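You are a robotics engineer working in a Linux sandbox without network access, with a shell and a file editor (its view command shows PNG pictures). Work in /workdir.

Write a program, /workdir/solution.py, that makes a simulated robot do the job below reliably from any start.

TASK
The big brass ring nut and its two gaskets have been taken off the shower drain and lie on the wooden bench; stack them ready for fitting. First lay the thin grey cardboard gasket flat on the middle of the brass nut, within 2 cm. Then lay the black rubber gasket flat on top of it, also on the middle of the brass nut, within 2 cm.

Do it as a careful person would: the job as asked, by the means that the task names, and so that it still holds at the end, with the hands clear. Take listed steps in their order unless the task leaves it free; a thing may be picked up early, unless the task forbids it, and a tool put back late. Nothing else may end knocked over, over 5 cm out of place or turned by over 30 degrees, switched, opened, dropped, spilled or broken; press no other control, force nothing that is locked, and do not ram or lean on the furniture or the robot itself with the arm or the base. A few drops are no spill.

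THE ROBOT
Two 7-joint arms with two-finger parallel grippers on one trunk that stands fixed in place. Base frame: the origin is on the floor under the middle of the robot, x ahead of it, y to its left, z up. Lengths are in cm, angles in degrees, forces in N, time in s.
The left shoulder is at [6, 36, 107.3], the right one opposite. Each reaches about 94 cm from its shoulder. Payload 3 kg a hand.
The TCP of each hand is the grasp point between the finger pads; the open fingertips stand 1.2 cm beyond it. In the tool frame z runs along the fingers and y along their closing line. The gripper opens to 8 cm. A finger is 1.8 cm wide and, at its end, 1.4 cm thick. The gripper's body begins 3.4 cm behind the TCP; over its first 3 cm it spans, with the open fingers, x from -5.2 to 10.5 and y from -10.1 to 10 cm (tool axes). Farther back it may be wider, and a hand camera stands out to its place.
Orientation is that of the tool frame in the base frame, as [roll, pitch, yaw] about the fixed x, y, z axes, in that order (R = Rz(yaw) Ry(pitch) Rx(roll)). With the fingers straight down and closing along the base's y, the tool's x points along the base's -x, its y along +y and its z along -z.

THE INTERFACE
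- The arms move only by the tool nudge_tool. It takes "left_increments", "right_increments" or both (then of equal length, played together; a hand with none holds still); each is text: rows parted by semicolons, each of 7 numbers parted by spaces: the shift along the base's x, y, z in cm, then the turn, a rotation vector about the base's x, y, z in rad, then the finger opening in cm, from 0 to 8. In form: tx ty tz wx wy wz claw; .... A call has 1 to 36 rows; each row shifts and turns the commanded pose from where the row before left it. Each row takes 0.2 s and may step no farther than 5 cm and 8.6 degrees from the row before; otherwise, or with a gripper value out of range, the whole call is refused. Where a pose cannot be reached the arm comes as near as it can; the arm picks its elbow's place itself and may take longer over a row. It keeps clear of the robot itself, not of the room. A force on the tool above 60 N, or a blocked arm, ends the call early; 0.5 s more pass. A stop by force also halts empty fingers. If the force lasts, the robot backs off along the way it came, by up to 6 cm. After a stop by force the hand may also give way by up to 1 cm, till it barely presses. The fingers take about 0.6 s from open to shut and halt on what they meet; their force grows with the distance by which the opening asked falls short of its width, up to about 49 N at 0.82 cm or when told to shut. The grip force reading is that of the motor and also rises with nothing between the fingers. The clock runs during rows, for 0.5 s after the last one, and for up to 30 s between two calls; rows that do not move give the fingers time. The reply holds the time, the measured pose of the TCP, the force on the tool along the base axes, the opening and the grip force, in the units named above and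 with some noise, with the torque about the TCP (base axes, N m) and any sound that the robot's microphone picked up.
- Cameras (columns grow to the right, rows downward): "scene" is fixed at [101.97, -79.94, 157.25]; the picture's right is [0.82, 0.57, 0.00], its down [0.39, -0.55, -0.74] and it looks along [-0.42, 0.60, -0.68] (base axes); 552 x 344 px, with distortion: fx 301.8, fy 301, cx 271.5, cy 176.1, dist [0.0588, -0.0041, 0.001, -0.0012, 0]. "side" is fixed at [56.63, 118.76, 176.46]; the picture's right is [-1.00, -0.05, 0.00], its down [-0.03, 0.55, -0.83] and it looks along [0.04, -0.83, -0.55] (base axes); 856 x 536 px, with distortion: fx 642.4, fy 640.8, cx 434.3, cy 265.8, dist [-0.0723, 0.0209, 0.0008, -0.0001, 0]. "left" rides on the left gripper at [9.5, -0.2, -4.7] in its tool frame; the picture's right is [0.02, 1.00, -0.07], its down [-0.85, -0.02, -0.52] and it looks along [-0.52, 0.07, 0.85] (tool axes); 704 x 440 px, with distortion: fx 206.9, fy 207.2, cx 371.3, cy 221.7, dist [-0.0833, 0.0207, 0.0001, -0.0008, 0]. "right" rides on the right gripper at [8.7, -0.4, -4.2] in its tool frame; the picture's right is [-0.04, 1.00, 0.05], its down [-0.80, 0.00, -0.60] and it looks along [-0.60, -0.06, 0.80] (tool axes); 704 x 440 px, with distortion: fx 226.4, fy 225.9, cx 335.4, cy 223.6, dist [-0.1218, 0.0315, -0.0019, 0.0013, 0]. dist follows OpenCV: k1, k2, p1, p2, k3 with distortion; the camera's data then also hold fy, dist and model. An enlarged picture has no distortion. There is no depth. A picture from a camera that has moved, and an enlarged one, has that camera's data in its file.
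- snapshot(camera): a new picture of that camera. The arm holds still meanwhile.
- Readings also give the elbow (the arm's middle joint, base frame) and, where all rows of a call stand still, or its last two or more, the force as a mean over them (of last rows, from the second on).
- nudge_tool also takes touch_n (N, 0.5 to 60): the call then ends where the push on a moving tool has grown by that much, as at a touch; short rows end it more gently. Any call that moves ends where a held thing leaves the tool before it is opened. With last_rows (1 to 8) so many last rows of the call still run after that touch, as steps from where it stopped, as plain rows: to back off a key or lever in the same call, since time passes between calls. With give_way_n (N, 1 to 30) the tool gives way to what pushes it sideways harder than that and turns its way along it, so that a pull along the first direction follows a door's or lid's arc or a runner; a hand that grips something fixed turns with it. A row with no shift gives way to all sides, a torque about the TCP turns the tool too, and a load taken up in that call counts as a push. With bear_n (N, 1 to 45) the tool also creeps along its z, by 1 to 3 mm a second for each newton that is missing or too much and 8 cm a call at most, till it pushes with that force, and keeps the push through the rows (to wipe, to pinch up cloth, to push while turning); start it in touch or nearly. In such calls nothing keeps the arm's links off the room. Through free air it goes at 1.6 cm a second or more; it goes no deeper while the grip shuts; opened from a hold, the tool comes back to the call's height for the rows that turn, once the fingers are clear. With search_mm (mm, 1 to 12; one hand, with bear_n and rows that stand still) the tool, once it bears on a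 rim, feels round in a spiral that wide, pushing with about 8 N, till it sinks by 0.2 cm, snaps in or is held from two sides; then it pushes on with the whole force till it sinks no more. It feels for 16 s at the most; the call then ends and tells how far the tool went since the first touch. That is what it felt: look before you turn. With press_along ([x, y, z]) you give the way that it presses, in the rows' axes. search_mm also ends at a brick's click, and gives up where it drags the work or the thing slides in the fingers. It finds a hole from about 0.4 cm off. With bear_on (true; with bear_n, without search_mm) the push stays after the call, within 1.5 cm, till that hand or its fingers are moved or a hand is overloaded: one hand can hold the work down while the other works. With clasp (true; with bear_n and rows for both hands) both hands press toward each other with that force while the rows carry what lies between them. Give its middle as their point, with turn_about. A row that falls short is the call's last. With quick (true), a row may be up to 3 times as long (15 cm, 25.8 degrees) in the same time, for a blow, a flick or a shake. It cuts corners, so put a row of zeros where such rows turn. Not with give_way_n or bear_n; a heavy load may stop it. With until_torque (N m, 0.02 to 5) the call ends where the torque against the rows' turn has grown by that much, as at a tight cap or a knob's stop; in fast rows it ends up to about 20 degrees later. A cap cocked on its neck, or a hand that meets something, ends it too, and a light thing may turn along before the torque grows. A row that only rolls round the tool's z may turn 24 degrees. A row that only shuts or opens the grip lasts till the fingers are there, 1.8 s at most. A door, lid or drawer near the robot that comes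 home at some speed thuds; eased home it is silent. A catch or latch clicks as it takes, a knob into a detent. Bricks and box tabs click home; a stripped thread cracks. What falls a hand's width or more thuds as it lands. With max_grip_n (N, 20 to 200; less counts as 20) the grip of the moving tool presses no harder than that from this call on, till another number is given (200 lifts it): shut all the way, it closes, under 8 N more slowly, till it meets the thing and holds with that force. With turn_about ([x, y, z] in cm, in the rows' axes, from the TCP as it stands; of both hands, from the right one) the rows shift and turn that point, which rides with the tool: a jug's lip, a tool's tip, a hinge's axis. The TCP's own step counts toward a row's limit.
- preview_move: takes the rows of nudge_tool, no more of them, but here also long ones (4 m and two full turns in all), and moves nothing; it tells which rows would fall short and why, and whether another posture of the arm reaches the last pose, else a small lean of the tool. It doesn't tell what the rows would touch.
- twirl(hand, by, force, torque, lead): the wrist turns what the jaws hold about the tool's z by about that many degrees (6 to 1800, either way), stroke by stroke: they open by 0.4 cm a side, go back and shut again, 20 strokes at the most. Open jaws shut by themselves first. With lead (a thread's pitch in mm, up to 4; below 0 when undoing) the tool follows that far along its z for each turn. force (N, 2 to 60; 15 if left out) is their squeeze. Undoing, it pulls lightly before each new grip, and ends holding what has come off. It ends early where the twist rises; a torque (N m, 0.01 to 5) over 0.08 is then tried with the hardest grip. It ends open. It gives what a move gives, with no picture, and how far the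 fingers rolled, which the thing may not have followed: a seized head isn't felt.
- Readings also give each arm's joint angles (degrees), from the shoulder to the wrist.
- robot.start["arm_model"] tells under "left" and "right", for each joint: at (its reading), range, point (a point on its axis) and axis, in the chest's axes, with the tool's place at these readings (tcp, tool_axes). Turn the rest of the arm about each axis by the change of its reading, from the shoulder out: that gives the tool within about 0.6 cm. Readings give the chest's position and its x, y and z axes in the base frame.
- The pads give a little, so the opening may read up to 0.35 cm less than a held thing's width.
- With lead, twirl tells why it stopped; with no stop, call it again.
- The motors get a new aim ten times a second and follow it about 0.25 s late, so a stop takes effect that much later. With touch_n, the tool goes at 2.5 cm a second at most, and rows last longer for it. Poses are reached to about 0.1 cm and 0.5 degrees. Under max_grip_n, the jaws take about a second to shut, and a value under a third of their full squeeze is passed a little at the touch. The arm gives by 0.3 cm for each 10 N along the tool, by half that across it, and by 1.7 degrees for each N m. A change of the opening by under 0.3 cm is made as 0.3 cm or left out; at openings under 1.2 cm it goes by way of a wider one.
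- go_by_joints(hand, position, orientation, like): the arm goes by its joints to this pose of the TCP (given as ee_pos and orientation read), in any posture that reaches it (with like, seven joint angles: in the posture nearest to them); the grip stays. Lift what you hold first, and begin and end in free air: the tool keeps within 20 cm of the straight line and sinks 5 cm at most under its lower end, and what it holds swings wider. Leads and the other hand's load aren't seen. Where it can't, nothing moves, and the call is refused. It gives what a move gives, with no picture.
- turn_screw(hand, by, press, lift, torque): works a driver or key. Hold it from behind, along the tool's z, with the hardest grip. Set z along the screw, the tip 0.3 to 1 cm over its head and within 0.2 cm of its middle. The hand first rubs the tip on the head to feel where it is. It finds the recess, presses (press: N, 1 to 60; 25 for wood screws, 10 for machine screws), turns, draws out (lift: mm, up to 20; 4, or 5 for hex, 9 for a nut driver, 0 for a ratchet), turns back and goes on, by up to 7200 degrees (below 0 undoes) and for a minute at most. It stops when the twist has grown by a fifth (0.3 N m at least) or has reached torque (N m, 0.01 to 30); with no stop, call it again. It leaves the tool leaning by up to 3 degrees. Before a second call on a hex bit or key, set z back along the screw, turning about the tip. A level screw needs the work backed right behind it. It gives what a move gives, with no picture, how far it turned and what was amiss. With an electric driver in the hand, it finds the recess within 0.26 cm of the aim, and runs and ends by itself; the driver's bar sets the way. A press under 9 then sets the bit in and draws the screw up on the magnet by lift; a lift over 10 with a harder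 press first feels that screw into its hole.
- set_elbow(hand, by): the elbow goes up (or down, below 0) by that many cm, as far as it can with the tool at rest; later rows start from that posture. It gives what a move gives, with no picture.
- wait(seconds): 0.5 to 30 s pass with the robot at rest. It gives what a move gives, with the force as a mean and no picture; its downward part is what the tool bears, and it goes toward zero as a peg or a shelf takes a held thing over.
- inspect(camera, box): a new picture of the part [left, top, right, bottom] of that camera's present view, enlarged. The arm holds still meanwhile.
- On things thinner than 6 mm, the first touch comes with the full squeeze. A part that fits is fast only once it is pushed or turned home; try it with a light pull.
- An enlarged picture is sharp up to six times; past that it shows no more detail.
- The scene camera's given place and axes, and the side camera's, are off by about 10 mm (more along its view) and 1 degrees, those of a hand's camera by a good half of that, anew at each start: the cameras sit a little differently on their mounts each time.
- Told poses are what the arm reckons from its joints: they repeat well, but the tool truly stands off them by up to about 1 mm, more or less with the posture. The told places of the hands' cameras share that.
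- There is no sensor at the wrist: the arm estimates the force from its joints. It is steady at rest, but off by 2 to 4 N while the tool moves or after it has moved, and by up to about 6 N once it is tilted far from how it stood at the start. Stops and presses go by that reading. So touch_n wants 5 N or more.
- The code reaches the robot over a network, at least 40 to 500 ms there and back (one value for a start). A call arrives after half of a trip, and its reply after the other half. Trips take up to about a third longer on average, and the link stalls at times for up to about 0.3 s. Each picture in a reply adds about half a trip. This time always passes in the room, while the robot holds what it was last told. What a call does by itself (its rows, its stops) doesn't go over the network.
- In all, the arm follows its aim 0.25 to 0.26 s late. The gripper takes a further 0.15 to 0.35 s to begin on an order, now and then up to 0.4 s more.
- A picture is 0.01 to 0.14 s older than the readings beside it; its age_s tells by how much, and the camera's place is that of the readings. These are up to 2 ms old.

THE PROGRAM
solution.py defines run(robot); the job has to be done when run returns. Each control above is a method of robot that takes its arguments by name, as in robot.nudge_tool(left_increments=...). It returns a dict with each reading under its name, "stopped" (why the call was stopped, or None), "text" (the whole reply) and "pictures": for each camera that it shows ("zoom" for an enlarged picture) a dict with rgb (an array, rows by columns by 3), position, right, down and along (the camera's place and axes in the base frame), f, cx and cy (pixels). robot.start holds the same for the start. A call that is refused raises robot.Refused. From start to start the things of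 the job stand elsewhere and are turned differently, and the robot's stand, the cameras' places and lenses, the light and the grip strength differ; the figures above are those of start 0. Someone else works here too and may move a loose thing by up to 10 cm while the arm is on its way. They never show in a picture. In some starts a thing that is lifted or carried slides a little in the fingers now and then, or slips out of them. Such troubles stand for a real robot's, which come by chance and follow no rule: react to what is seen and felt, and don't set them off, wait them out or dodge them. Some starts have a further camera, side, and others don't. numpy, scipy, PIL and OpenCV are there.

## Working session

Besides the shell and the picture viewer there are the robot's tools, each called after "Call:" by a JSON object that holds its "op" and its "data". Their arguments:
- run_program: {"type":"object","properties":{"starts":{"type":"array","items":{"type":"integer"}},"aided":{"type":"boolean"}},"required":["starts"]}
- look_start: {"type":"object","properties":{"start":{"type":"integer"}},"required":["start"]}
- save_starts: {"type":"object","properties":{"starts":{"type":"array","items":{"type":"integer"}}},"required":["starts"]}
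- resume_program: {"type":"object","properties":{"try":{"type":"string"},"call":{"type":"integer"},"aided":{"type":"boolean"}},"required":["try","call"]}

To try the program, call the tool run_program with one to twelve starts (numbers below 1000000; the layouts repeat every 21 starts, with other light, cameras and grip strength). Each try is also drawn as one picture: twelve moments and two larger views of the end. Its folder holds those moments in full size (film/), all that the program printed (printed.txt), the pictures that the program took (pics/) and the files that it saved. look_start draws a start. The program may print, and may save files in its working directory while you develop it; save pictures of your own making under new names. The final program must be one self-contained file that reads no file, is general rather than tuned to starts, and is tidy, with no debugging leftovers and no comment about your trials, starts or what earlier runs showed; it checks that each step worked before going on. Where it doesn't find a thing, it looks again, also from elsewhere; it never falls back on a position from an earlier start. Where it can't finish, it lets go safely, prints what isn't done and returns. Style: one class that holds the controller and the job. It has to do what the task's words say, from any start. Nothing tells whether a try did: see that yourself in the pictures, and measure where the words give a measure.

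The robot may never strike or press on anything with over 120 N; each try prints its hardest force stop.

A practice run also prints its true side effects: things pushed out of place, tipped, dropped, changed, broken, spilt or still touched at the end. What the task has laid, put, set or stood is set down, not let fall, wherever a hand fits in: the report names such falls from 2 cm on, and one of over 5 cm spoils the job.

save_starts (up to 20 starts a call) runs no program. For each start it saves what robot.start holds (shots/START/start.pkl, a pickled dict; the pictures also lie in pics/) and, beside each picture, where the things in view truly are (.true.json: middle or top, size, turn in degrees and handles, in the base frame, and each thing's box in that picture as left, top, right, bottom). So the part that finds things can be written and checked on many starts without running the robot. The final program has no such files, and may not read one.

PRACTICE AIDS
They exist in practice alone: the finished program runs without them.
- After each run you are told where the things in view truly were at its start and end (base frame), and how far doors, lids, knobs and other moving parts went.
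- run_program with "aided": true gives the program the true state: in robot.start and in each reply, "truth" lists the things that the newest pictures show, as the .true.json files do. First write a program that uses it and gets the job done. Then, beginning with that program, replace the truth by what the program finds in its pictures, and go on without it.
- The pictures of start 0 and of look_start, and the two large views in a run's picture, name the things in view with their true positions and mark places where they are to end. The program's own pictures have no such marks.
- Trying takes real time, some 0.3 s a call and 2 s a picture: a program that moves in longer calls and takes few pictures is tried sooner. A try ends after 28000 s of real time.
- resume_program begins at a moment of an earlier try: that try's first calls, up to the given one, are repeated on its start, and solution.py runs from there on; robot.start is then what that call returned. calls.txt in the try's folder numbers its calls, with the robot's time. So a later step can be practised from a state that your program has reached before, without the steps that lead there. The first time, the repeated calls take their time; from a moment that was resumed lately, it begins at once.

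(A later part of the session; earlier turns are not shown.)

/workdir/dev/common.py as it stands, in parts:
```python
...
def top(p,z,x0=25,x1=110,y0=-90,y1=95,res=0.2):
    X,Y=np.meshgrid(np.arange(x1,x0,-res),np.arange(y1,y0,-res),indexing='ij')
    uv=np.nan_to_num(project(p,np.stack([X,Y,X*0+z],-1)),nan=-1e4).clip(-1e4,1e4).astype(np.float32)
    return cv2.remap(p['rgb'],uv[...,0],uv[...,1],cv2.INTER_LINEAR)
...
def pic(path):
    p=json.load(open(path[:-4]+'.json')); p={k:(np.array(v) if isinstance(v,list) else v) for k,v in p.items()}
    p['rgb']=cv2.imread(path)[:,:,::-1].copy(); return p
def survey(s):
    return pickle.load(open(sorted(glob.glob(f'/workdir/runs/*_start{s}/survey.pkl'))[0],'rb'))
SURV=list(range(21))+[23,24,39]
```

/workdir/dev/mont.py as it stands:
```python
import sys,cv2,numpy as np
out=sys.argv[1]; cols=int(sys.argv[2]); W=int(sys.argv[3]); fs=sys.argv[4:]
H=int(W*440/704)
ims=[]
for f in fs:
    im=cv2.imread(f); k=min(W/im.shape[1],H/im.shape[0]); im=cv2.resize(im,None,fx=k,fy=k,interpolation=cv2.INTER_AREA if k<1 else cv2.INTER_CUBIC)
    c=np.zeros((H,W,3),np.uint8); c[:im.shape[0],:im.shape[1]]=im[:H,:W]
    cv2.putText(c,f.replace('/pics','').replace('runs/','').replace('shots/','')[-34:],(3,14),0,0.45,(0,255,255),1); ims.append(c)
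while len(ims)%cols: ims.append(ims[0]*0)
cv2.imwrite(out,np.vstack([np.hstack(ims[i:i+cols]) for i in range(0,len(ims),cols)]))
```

View /workdir/dev/m.png

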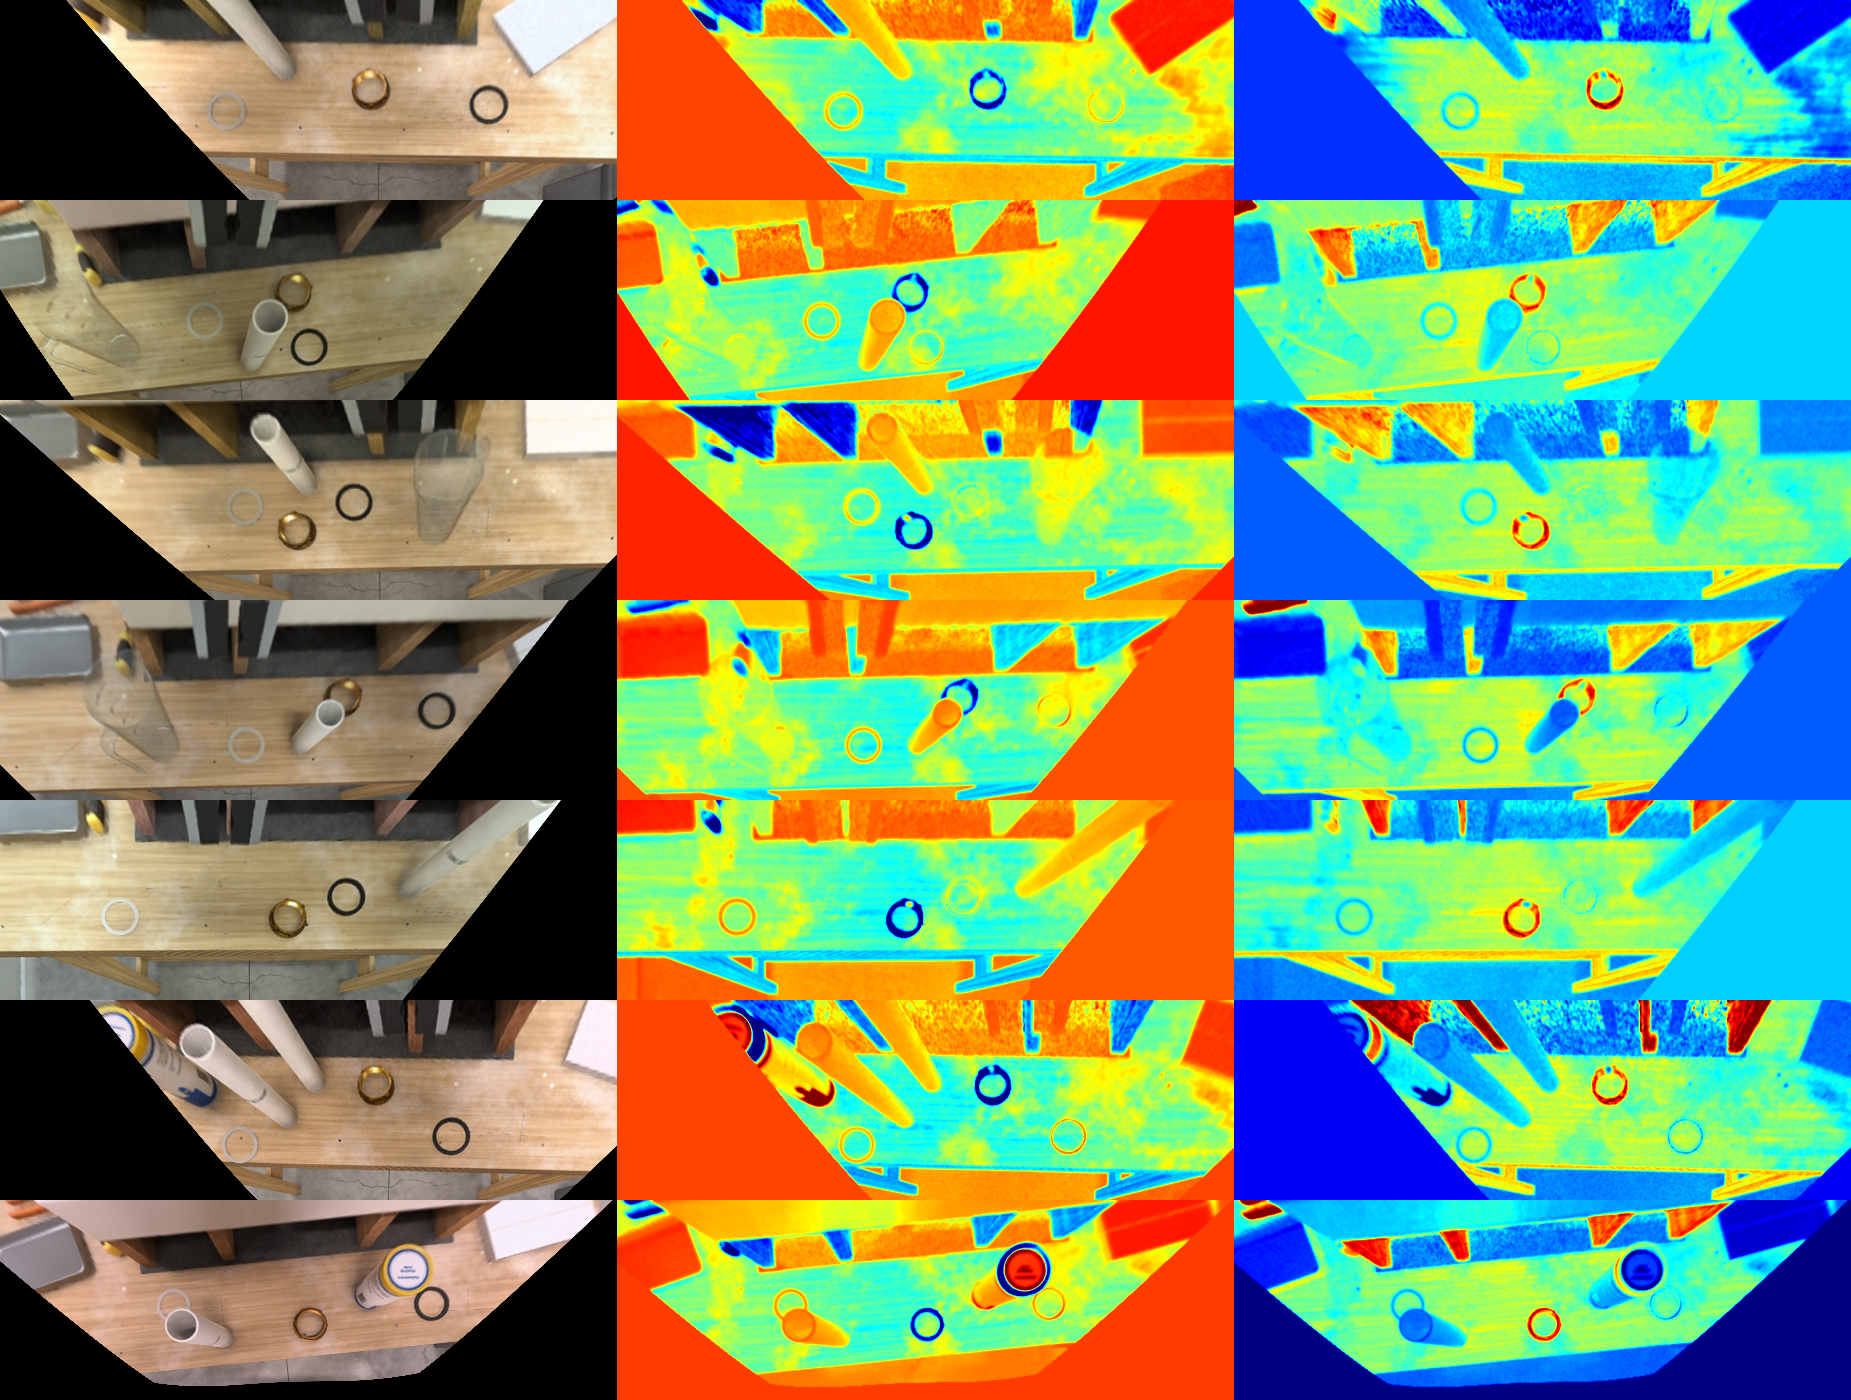

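```bash
cd /workdir; python3 -c "
import sys; sys.path.insert(0,'dev')
from common import *
ims=[]
def crop(p,c,z,R):
    im=top(p,z,c[0]-9,c[0]+9,c[1]-9,c[1]+9,0.04)[:450,:450,::-1].copy()
    return im
P='runs/010_start19/pics/'
ims.append(crop(pic(P+'023_left.png'),[69,8.6],83.95,5.7))
ims.append(crop(pic(P+'017_left.png'),[69,8.6],82.5,5.7))
P='runs/010_start29/pics/'
import glob
L=sorted(glob.glob(P+'*left.png')); Rr=sorted(glob.glob(P+'*right.png'))
ims.append(crop(pic(L[-2]),[58.9,12.6],74.85,5))
ims.append(crop(pic(Rr[-2]),[58.9,12.6],74.85,5))
a=np.hstack(ims)
b=np.hstack([cv2.resize(cv2.imread(f)[100:325,x:x+450],None,fx=2,fy=2,interpolation=cv2.INTER_CUBIC) for f,x in [(L[-3],50),(Rr[-3],220)]])
cv2.imwrite('dev/m.png',np.vstack([a,b]))
"
```

```text
(no output)
```

View /workdir/dev/m.png

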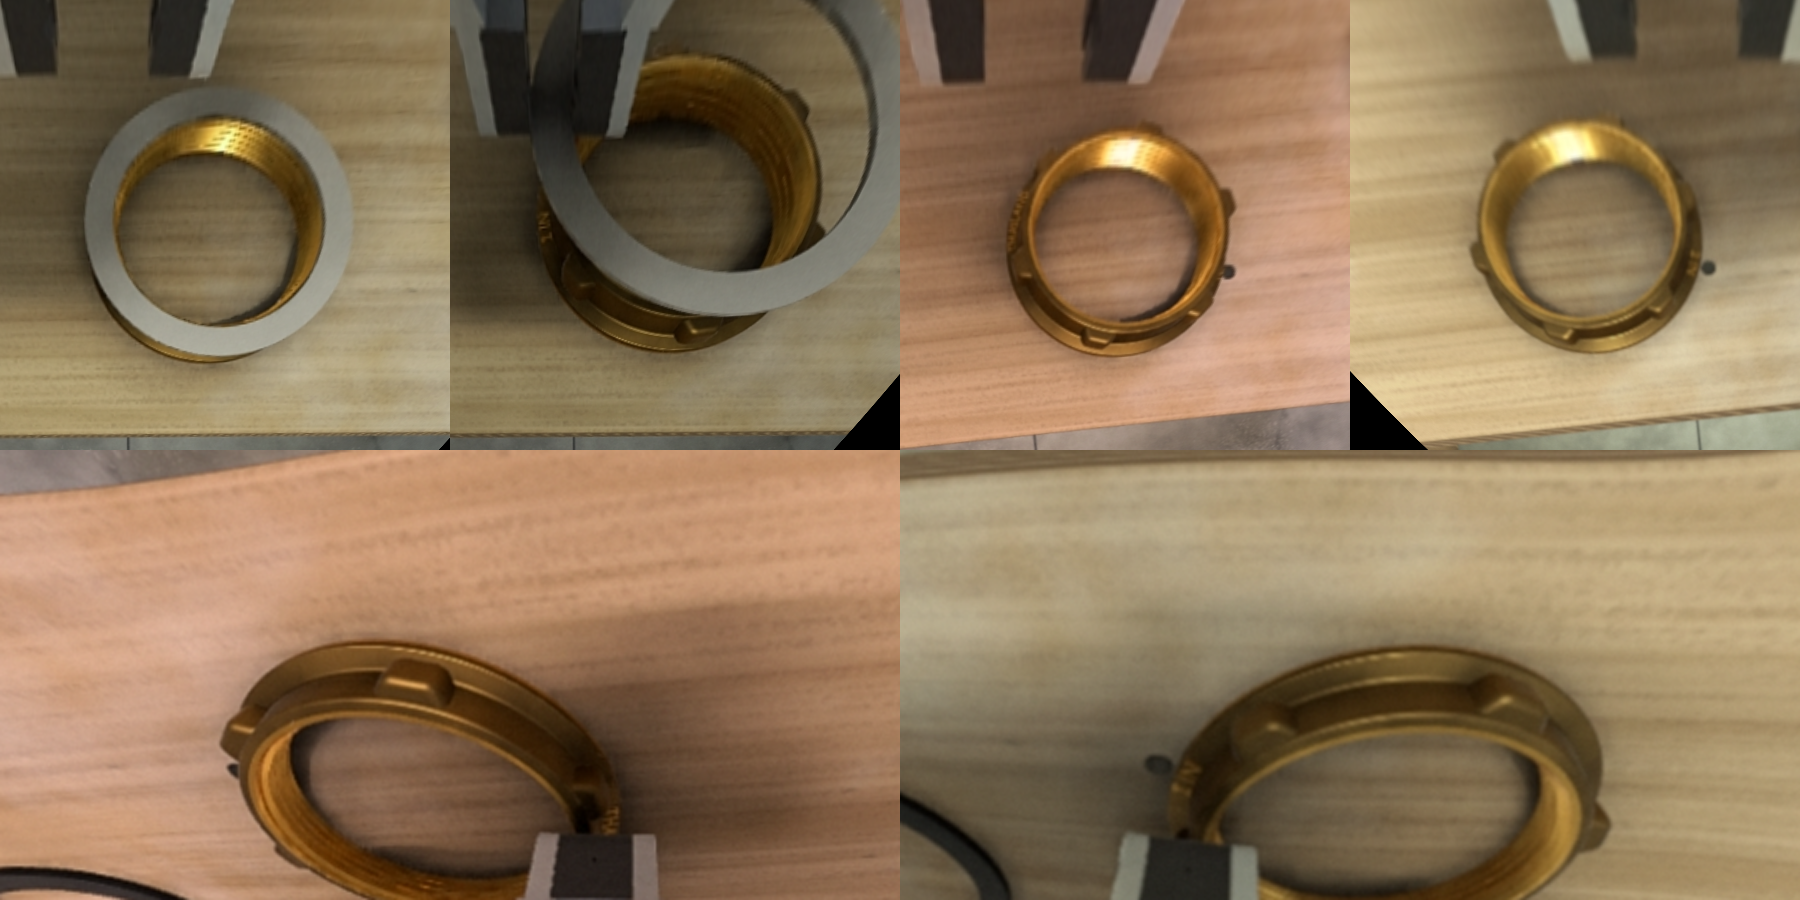

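```bash
cd /workdir; ls; ls dev runs; cat dev/common.py; cat dev/base.py; cat solution.py
```

```text
dev
pics
runs
shots
solution.py
start0
dev:
base.py
common.py
m.png
m0.png
m1.png
mont.py

runs:
003_start0
004_start0
004_start11
004_start21
004_start5
004_start8
004_start9
005_start0
005_start8
005_start9
006_start0
006_start8
006_start9
007_start0
007_start10
007_start8
007_start9
008_start0
008_start1
008_start10
008_start11
008_start2
008_start3
008_start4
008_start5
008_start6
008_start7
008_start8
008_start9
009_start12
009_start13
009_start14
009_start15
009_start16
009_start17
009_start18
009_start19
009_start20
009_start23
009_start24
009_start39
010_start19
010_start29
010_start38
011_start0
011_start10
011_start11
011_start29
011_start38
011_start8
import pickle, json, glob, numpy as np, cv2
def load(s):
    d=pickle.load(open(f'/workdir/shots/{s}/start.pkl','rb'))
    T={}
    for f in glob.glob(f'/workdir/shots/{s}/pics/*.true.json'):
        for t in json.load(open(f))['things']: T[t['name']]=t
    return d,T
def project(p,P):
    d=np.asarray(P,float)-np.asarray(p['position'])
    z=d@np.asarray(p['along']); zz=np.where(z>0.5,z,np.nan)
    x=d@np.asarray(p['right'])/zz; y=d@np.asarray(p['down'])/zz
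    if p.get('dist') is not None:
        k1,k2,p1,p2,k3=p['dist']; r2=x*x+y*y; k=1+r2*(k1+r2*(k2+r2*k3))
        x,y=x*k+2*p1*x*y+p2*(r2+2*x*x), y*k+p1*(r2+2*y*y)+2*p2*x*y
    return np.stack([p['cx']+p['f']*x,p['cy']+p.get('fy',p['f'])*y],-1)
def top(p,z,x0=25,x1=110,y0=-90,y1=95,res=0.2):
    X,Y=np.meshgrid(np.arange(x1,x0,-res),np.arange(y1,y0,-res),indexing='ij')
    uv=np.nan_to_num(project(p,np.stack([X,Y,X*0+z],-1)),nan=-1e4).clip(-1e4,1e4).astype(np.float32)
    return cv2.remap(p['rgb'],uv[...,0],uv[...,1],cv2.INTER_LINEAR)
def grid(im,x0=25,x1=110,y0=-90,y1=95,res=0.2):
    im=im[:,:,::-1].copy()
    for x in range(int(np.ceil(x0/10)*10),int(x1),10):
        for y in range(int(np.ceil(y0/10)*10),int(y1),10):
            c=(int((y1-y)/res),int((x1-x)/res)); cv2.circle(im,c,1,(255,0,255),-1)
            if y==0: cv2.putText(im,str(x),c,0,0.35,(255,0,255),1)
            if x==50: cv2.putText(im,str(y),(c[0],c[1]+10),0,0.35,(255,255,0),1)
    return im
def pic(path):
    p=json.load(open(path[:-4]+'.json')); p={k:(np.array(v) if isinstance(v,list) else v) for k,v in p.items()}
    p['rgb']=cv2.imread(path)[:,:,::-1].copy(); return p
def survey(s):
    return pickle.load(open(sorted(glob.glob(f'/workdir/runs/*_start{s}/survey.pkl'))[0],'rb'))
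SURV=list(range(21))+[23,24,39]
import numpy as np, pickle, time
from scipy.spatial.transform import Rotation as Rot
def down(yaw): return Rot.from_euler('xyz',[180,0,180+yaw],degrees=True)
class B:
    def __init__(s,robot):
        s.r=robot; s.last=robot.start; s.n=0
        s.claw={'left':8,'right':8}
        s.T={t['name']:t for t in s.things(robot.start)}
    def things(s,rep):
        t=rep.get('truth') or []
        if isinstance(t,dict): t=t.get('things',[])
        return t
    def pose(s,h): return np.array(s.last[h+'_ee_pos']),Rot.from_euler('xyz',s.last[h+'_orientation'],degrees=True)
    def log(s,h,tag=''):
        l=s.last
        print(tag,'t',l['clock'],l[h+'_ee_pos'],l[h+'_orientation'],'F',l[h+'_contact_force'],'w',l[h+'_width'],'g',l[h+'_grasp_force'],'stop',(l['stopped'] or '')[15:75])
    def move(s,h,p=None,R=None,claw=None,step=4,still=0,tag='',**kw):
        p0,R0=s.pose(h)
        if claw is not None: s.claw[h]=claw
        d=np.zeros(3) if p is None else np.array(p)-p0
        w=np.zeros(3) if R is None else (R*R0.inv()).as_rotvec()
        n=int(max(1,np.ceil(np.linalg.norm(d)/step),np.ceil(np.degrees(np.linalg.norm(w))/8)))
        rows=[list(d/n)+list(w/n)+[s.claw[h]]]*n+[[0]*6+[s.claw[h]]]*still
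        s.last=s.r.nudge_tool(**{h+'_increments':';'.join(' '.join('%.5f'%v for v in r) for r in rows)},**kw)
        s.log(h,tag); return s.last
    def snap(s,c,tag=''):
        rep=s.r.snapshot(camera=c); s.n+=1
        pickle.dump(rep,open('snap%02d_%s.pkl'%(s.n,c),'wb'))
        print('   ',[(t['name'][:5],t['centre'],t['tilt']) for t in s.things(rep) if 'gasket' in t['name'] or 'lock' in t['name']])
        return rep
import numpy as np, pickle, time
from scipy.spatial.transform import Rotation as Rot
def down(yaw): return Rot.from_euler('xyz',[180,0,180+yaw],degrees=True)
class B:
    def __init__(s,robot):
        s.r=robot; s.last=robot.start; s.n=0
        s.claw={'left':8,'right':8}
        s.T={t['name']:t for t in s.things(robot.start)}
    def things(s,rep):
        t=rep.get('truth') or []
        if isinstance(t,dict): t=t.get('things',[])
        return t
    def pose(s,h): return np.array(s.last[h+'_ee_pos']),Rot.from_euler('xyz',s.last[h+'_orientation'],degrees=True)
    def log(s,h,tag=''):
        l=s.last
        print(tag,'t',l['clock'],l[h+'_ee_pos'],l[h+'_orientation'],'F',l[h+'_contact_force'],'w',l[h+'_width'],'g',l[h+'_grasp_force'],'stop',(l['stopped'] or '')[15:75])
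    def move(s,h,p=None,R=None,claw=None,step=4,still=0,tag='',**kw):
        p0,R0=s.pose(h)
        if claw is not None: s.claw[h]=claw
        d=np.zeros(3) if p is None else np.array(p)-p0
        w=np.zeros(3) if R is None else (R*R0.inv()).as_rotvec()
        n=int(max(1,np.ceil(np.linalg.norm(d)/step),np.ceil(np.degrees(np.linalg.norm(w))/8)))
        rows=[list(d/n)+list(w/n)+[s.claw[h]]]*n+[[0]*6+[s.claw[h]]]*still
        s.last=s.r.nudge_tool(**{h+'_increments':';'.join(' '.join('%.5f'%v for v in r) for r in rows)},**kw)
        s.log(h,tag); return s.last
    def snap(s,c,tag=''):
        rep=s.r.snapshot(camera=c); s.n+=1
        pickle.dump(rep,open('snap%02d_%s.pkl'%(s.n,c),'wb'))
        print('   ',[(t['name'][:5],t['centre'],t['tilt']) for t in s.things(rep) if 'gasket' in t['name'] or 'lock' in t['name']])
        return rep
def run(robot):
    b=B(robot); b.log=lambda *a:None
    h='left'; name='cardboard gasket'; out=open('log.txt','w')
    t=b.T[name]; c=np.array(t['centre']); z=t['foot_top_z'][0]; R=t['size'][0]/2
    home=c+[6,4,0]; u=np.array([0,R*0.89,0]); W=R*0.215
    def where():
        rep=robot.snapshot(camera=h)
        t=[t for t in rep['truth'] if t['name']==name]
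        return (np.array(t[0]['centre']),t[0]['yaw']) if t else (None,None)
    g=c+u; b.move(h,[g[0],g[1],z+24],down(0),claw=3); yaw=t['yaw']
    for k in range(18):
        m='ABC'[k%3]; g=c+u
        b.move(h,[g[0],g[1],z+2.0],down(0),claw=2.2)
        b.move(h,[g[0],g[1],z+0.5],down(0),step=0.15,touch_n=6)
        b.move(h,still=3,bear_n=8); zt=b.pose(h)[0][2]
        if m=='A': b.move(h,claw=0,still=4,max_grip_n=20,bear_n=8)
        if m=='B': b.move(h,claw=0,still=4,max_grip_n=200,bear_n=8)
        if m=='C': b.move(h,claw=W-0.15,still=4,max_grip_n=20,bear_n=8)
        w,gf=b.last[h+'_width'],b.last[h+'_grasp_force']; res='ok'
        if w<W-0.1 or b.last['stopped']: res='MISS'
        else:
            p=home+u
            for i,(q,st) in enumerate([([g[0],g[1],zt+2.5],0.5),([p[0],p[1]+10,zt+2.5],1.5),([p[0],p[1],zt+2.5],1.5),([p[0],p[1],zt+0.1],0.5)]):
                b.move(h,q,down(0),step=st)
                if b.last['stopped'] or b.last[h+'_width']<w-0.08: res='LOST%d %s'%(i,bool(b.last['stopped'])); break
        e=b.pose(h)[0]; w2=b.last[h+'_width']
        b.move(h,claw=2.2,still=2); b.move(h,[e[0],e[1],zt+5])
        c,y2=where()
        if c is None or c[2]<z-2: print(m,res,'gone',file=out); break
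        print(m,'zt %.2f w %.2f g %.0f w2 %.2f'%(zt,w,gf,w2),res,np.round(c+u-e,1)[:2],(y2-yaw+180)%360-180,file=out,flush=True); yaw=y2
```

View /workdir/start0/pics/000_scene.png

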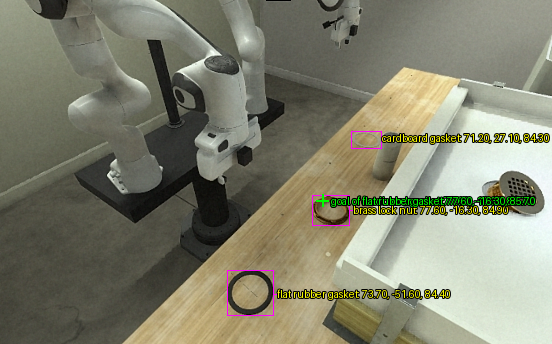

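```bash
cd /workdir; cat > dev/v1.py <<'E'
import sys; sys.path.insert(0,'dev')
from common import *
s=int(sys.argv[1]); S=survey(s)
for n,t in S['T'].items(): print(n,t.get('centre'),t.get('size'),t.get('foot_top_z'))
ims=[v['pic']['rgb'][:,:,::-1] for v in S['views']]
for v in S['views']: print(v['cam'],v['pos'],v['ori'])
ims=[cv2.resize(i,(528,330)) for i in ims]
cv2.imwrite('dev/m.png',np.vstack([np.hstack(ims[i:i+3]) for i in range(0,12,3)]))
E
python3 dev/v1.py 0; python3 - <<'E'
import sys; sys.path.insert(0,'/workdir/dev')
from common import *
for s in SURV:
    S=survey(s);T=S['T']
    print(s,'z%.1f'%T['cardboard gasket']['foot_top_z'][0],' '.join('%s(%.0f,%.0f)'%(n[:9],*t['centre'][:2]) for n,t in T.items() if 'centre' in t and t['centre'][0]<95),list(S['start']['pictures']),[p['rgb'].shape[:2] for p in S['start']['pictures'].values()], [round(p['f']) for p in S['start']['pictures'].values()])
E
```

```text
cardboard gasket [71.2, 27.1, 84.3] [11.5, 11.5, 0.2] [84.3, 84.4]
brass lock nut [77.6, -16.3, 84.9] [11.5, 11.5, 1.4] [84.3, 85.6]
flat rubber gasket [73.7, -51.6, 84.4] [11.5, 11.5, 0.4] [84.3, 84.6]
long pvc pipe [84.1, 9.5, 92.3] [6.5, 6.3, 16.2] [84.3, 100.4]
flat screwdriver [106.7, 64.9, 86.0] [24.6, 3.9, 3.5] [84.3, 87.8]
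glued solid-surface test panel [99.8, -71.5, 84.9] [32.9, 20.7, 1.3] [84.3, 85.6]
ribbed rubber pipe seal [116.6, 4.7, 96.2] [7.8, 7.8, 2.2] [93.3, 99.0]
brass shower drain [117.1, 4.5, 97.3] [8.9, 8.9, 5.2] [92.8, 101.7]
left [48.01, 27.98, 116.3] [180.0, -0.1, -179.9]
right [48.04, -27.95, 116.24] [-180.0, 0.0, 180.0]
left [71.35, 60.03, 112.3] [-179.9, -0.1, -179.9]
right [71.41, -12.08, 112.3] [-180.0, 0.0, 180.0]
left [71.5, 35.99, 112.31] [180.0, 0.0, -179.9]
right [71.46, -35.9, 112.33] [-180.0, 0.1, -179.9]
left [71.36, 12.11, 112.31] [180.0, 0.0, -179.9]
right [71.32, -60.06, 112.23] [-180.0, 0.0, 180.0]
left [76.42, 16.89, 112.31] [-179.9, -0.1, 5.0]
right [77.43, -48.1, 112.28] [180.0, 0.1, -4.7]
left [77.37, 47.93, 112.35] [-180.0, -0.1, 5.1]
right [76.32, -17.01, 112.26] [-180.0, 0.1, -4.8]
0 z84.3 cardboard(71,27) brass loc(78,-16) flat rubb(74,-52) long pvc (84,10) ['scene', 'right', 'left', 'side'] [(344, 552), (440, 704), (440, 704), (536, 856)] [302, 226, 207, 642]
1 z73.6 cardboard(78,47) brass loc(74,25) flat rubb(66,-12) long pvc (64,10) lid(64,66) washing s(64,66) flat scre(93,65) steel par(84,81) ['scene', 'right', 'left', 'side'] [(344, 552), (440, 704), (440, 704), (536, 856)] [364, 212, 213, 649]
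2 z73.9 cardboard(58,48) brass loc(70,14) flat rubb(63,-11) medium pv(59,28) long pvc (68,-30) measuring(62,72) flat scre(91,62) steel par(83,85) ['scene', 'right', 'left', 'side'] [(344, 552), (440, 704), (440, 704), (536, 856)] [482, 222, 236, 563]
3 z80.2 cardboard(69,34) brass loc(77,8) flat rubb(61,3) measuring(58,59) long pvc (57,20) flat scre(88,70) ['scene', 'right', 'left', 'side'] [(344, 552), (440, 704), (440, 704), (536, 856)] [410, 229, 251, 624]
4 z84.8 cardboard(37,30) brass loc(38,4) flat rubb(60,-28) long pvc (56,20) lid(47,56) washing s(47,56) measuring(52,-57) ribbed ru(88,13) red nozzl(87,-46) brass sho(89,13) inner cau(89,13) steel dra(90,13) flat stee(90,13) flat scre(74,69) glued sol(78,-70) ['scene', 'right', 'left', 'side'] [(344, 552), (440, 704), (440, 704), (536, 856)] [369, 202, 241, 668]
5 z75.1 cardboard(61,5) brass loc(75,-11) flat rubb(58,-14) lid(63,-37) washing s(63,-37) glued sol(86,-75) red nozzl(94,-58) ['scene', 'right', 'left', 'side'] [(344, 552), (440, 704), (440, 704), (536, 856)] [468, 221, 228, 696]
6 z76.1 cardboard(60,20) brass loc(72,-13) flat rubb(65,-40) medium pv(76,4) long pvc (78,-28) flat scre(93,62) steel par(87,81) ['scene', 'right', 'left', 'side'] [(344, 552), (440, 704), (440, 704), (536, 856)] [404, 234, 233, 682]
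7 z75.5 cardboard(79,6) brass loc(75,-21) flat rubb(77,-35) glued sol(88,-78) ['scene', 'right', 'left', 'side'] [(344, 552), (440, 704), (440, 704), (536, 856)] [479, 191, 232, 436]
8 z73.6 cardboard(53,32) brass loc(59,13) flat rubb(68,-3) lid(73,-23) washing s(73,-23) flat scre(86,64) steel par(75,80) ['scene', 'right', 'left', 'side'] [(344, 552), (440, 704), (440, 704), (536, 856)] [378, 232, 233, 675]
9 z80.7 cardboard(60,70) brass loc(59,13) flat rubb(67,-12) long pvc (64,29) flat scre(92,65) steel par(83,88) ['scene', 'right', 'left', 'side'] [(344, 552), (440, 704), (440, 704), (536, 856)] [406, 222, 381, 595]
10 z75.0 cardboard(60,8) brass loc(70,-14) flat rubb(65,-33) long pvc (60,-50) short pvc(78,-44) flat scre(92,47) steel par(93,69) glued sol(85,-74) ['scene', 'right', 'left', 'side'] [(344, 552), (440, 704), (440, 704), (536, 856)] [463, 251, 212, 605]
11 z75.5 cardboard(64,30) brass loc(62,1) flat rubb(73,-45) medium pv(63,-19) long pvc (74,-24) flat scre(92,65) steel par(87,79) glued sol(91,-66) ['scene', 'right', 'left', 'side'] [(344, 552), (440, 704), (440, 704), (536, 856)] [472, 228, 183, 585]
12 z75.7 cardboard(68,43) brass loc(67,23) flat rubb(69,5) short pvc(62,60) flat scre(90,54) steel par(83,76) ['scene', 'right', 'left', 'side'] [(344, 552), (440, 704), (440, 704), (536, 856)] [457, 317, 195, 456]
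13 z72.6 cardboard(74,43) brass loc(68,2) flat rubb(74,-33) lid(77,-15) washing s(77,-15) steel par(86,80) long pvc (64,28) ['scene', 'right', 'left', 'side'] [(344, 552), (440, 704), (440, 704), (536, 856)] [371, 228, 205, 456]
14 z81.9 cardboard(74,22) brass loc(66,6) flat rubb(75,-11) measuring(68,-37) short pvc(81,3) ['scene', 'right', 'left', 'side'] [(344, 552), (440, 704), (440, 704), (536, 856)] [382, 218, 226, 626]
15 z72.2 cardboard(77,10) brass loc(65,-25) flat rubb(79,-30) lid(75,-10) washing s(75,-10) glued sol(88,-79) ['scene', 'right', 'left', 'side'] [(344, 552), (440, 704), (440, 704), (536, 856)] [432, 185, 194, 599]
16 z81.5 cardboard(73,16) brass loc(61,-13) flat rubb(64,-62) medium pv(67,-41) ['scene', 'right', 'left', 'side'] [(344, 552), (440, 704), (440, 704), (536, 856)] [416, 232, 208, 682]
17 z80.8 cardboard(53,46) brass loc(60,16) flat rubb(70,-0) flat scre(88,68) ['scene', 'right', 'left', 'side'] [(344, 552), (440, 704), (440, 704), (536, 856)] [406, 217, 221, 529]
18 z80.4 cardboard(62,21) brass loc(76,-8) flat rubb(72,-36) short pvc(62,5) medium pv(69,-53) measuring(61,47) flat scre(94,57) steel par(89,80) glued sol(94,-74) ['scene', 'right', 'left', 'side'] [(344, 552), (440, 704), (440, 704), (536, 856)] [458, 235, 232, 525]
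19 z82.5 cardboard(70,60) brass loc(69,9) flat rubb(76,-9) long pvc (79,-29) ['scene', 'right', 'left', 'side'] [(344, 552), (440, 704), (440, 704), (536, 856)] [337, 215, 204, 675]
20 z82.7 cardboard(62,24) brass loc(79,-18) flat rubb(63,-40) long pvc (70,10) lid(78,36) washing s(78,36) ['scene', 'right', 'left', 'side'] [(344, 552), (440, 704), (440, 704), (536, 856)] [355, 254, 214, 668]
23 z73.9 cardboard(58,48) brass loc(70,14) flat rubb(63,-11) medium pv(59,28) long pvc (68,-30) measuring(62,72) flat scre(91,62) steel par(83,85) ['scene', 'right', 'left', 'side'] [(344, 552), (440, 704), (440, 704), (536, 856)] [468, 217, 203, 514]
24 z80.2 cardboard(69,34) brass loc(77,8) flat rubb(61,3) long pvc (57,20) measuring(58,59) flat scre(88,70) ['scene', 'right', 'left', 'side'] [(344, 552), (440, 704), (440, 704), (536, 856)] [463, 209, 216, 682]
39 z80.4 cardboard(62,21) brass loc(76,-8) flat rubb(72,-36) short pvc(62,5) measuring(61,47) medium pv(69,-53) flat scre(94,57) steel par(89,80) glued sol(94,-74) ['scene', 'right', 'left', 'side'] [(344, 552), (440, 704), (440, 704), (536, 856)] [327, 221, 207, 638]
```

View /workdir/dev/m.png

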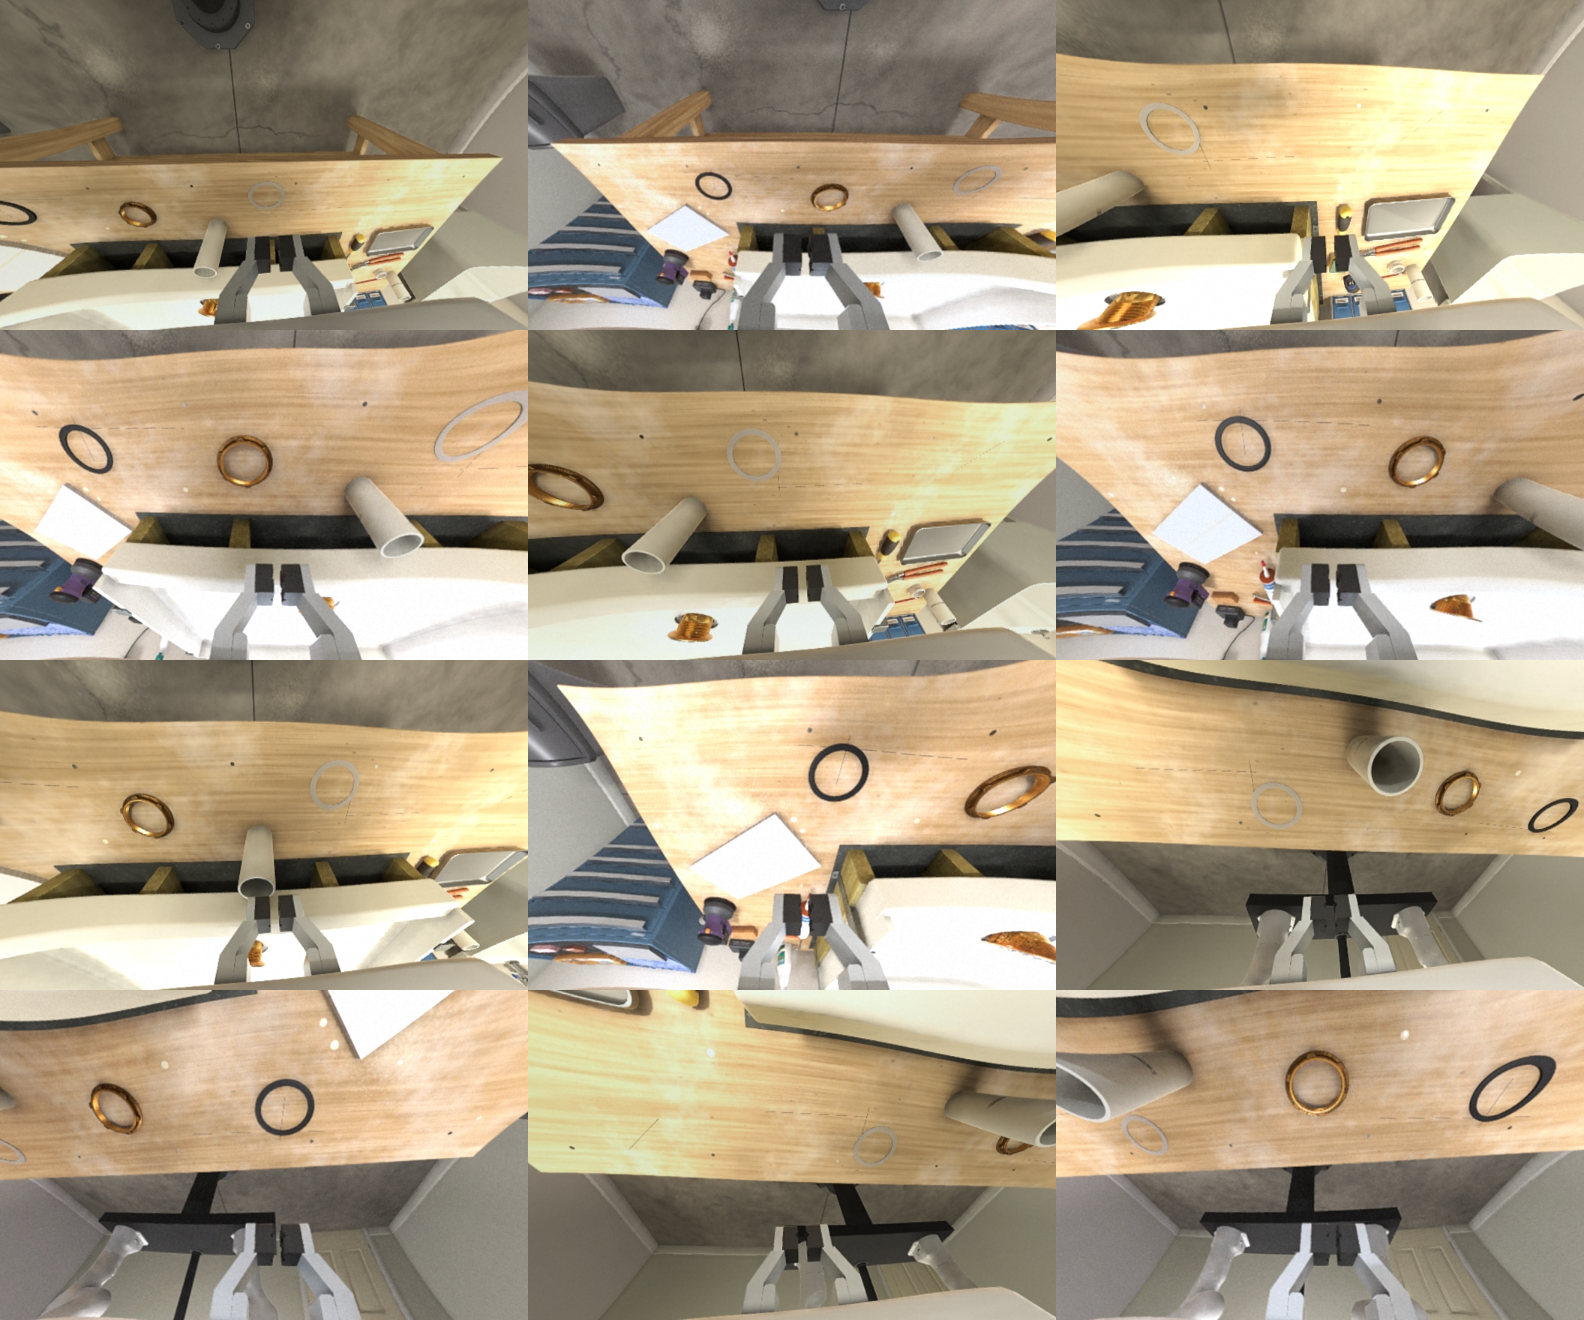

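```bash
cd /workdir; cat > dev/v2.py <<'E'
import sys; sys.path.insert(0,'dev')
from common import *
import matplotlib; matplotlib.use('Agg'); import matplotlib.pyplot as plt
E
python3 dev/v2.py; cat > dev/v2.py <<'E'
import sys; sys.path.insert(0,'dev')
from common import *
N={'cardboard gasket':0,'brass lock nut':1,'flat rubber gasket':2}
rows=[]
for s in SURV:
    S=survey(s); row=[]
    for n in N:
        t=S['T'][n]; c=np.array(t['centre'])
        vs=sorted(S['views'],key=lambda v:np.linalg.norm(np.array(v['pic']['position'])-c))
        for v in (vs[0],vs[2],vs[4],vs[6]):
            row.append(cv2.resize(top(v['pic'],c[2],c[0]-9,c[0]+9,c[1]-9,c[1]+9,0.2)[:,:,::-1],(66,66),interpolation=cv2.INTER_AREA))
    rows.append(np.hstack(row))
cv2.imwrite('dev/m.png',np.hstack([np.vstack(rows[:12]),np.vstack(rows[12:])]))
E
python3 dev/v2.py; python3 dev/mont.py dev/m0.png 3 528 runs/010_start19/pics/0[1-9]*_left.png runs/010_start19/pics/0[1-9]*_right.png; ls runs/010_start19/pics runs/010_start29/pics runs/010_start38/pics runs/010_start19
```

```text
runs/010_start19:
calls.txt
film
film.png
pics
printed.txt
snap01_left.pkl
snap02_left.pkl
snap03_left.pkl
snap04_left.pkl
snap05_left.pkl
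snap06_left.pkl
snap07_left.pkl
snap08_right.pkl
snap09_right.pkl
snap10_right.pkl
snap11_right.pkl
snap12_right.pkl
snap13_right.pkl
snap14_right.pkl
solution.py

runs/010_start19/pics:
000_left.json
000_left.png
000_right.json
000_right.png
000_scene.json
000_scene.png
000_side.json
000_side.png
009_left.json
009_left.png
012_left.json
012_left.png
015_left.json
015_left.png
017_left.json
017_left.png
020_left.json
020_left.png
023_left.json
023_left.png
026_left.json
026_left.png
035_right.json
035_right.png
038_right.json
038_right.png
040_right.json
040_right.png
043_right.json
043_right.png
045_right.json
045_right.png
049_right.json
049_right.png
052_right.json
052_right.png

runs/010_start29/pics:
000_left.json
000_left.png
000_right.json
000_right.png
000_scene.json
000_scene.png
000_side.json
000_side.png
009_left.json
009_left.png
011_left.json
011_left.png
013_left.json
013_left.png
016_left.json
016_left.png
018_left.json
018_left.png
022_left.json
022_left.png
024_left.json
024_left.png
033_right.json
033_right.png
036_right.json
036_right.png
038_right.json
038_right.png
040_right.json
040_right.png
043_right.json
043_right.png
046_right.json
046_right.png
049_right.json
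049_right.png

runs/010_start38/pics:
000_left.json
000_left.png
000_right.json
000_right.png
000_scene.json
000_scene.png
000_side.json
000_side.png
009_left.json
009_left.png
011_left.json
011_left.png
014_left.json
014_left.png
016_left.json
016_left.png
018_left.json
018_left.png
022_left.json
022_left.png
024_left.json
024_left.png
034_right.json
034_right.png
036_right.json
036_right.png
039_right.json
039_right.png
041_right.json
041_right.png
044_right.json
044_right.png
047_right.json
047_right.png
050_right.json
050_right.pngTraceback (most recent call last):
  File "/workdir/dev/v2.py", line 3, in <module>
    import matplotlib; matplotlib.use('Agg'); import matplotlib.pyplot as plt
    ^^^^^^^^^^^^^^^^^
ModuleNotFoundError: No module named 'matplotlib'
```

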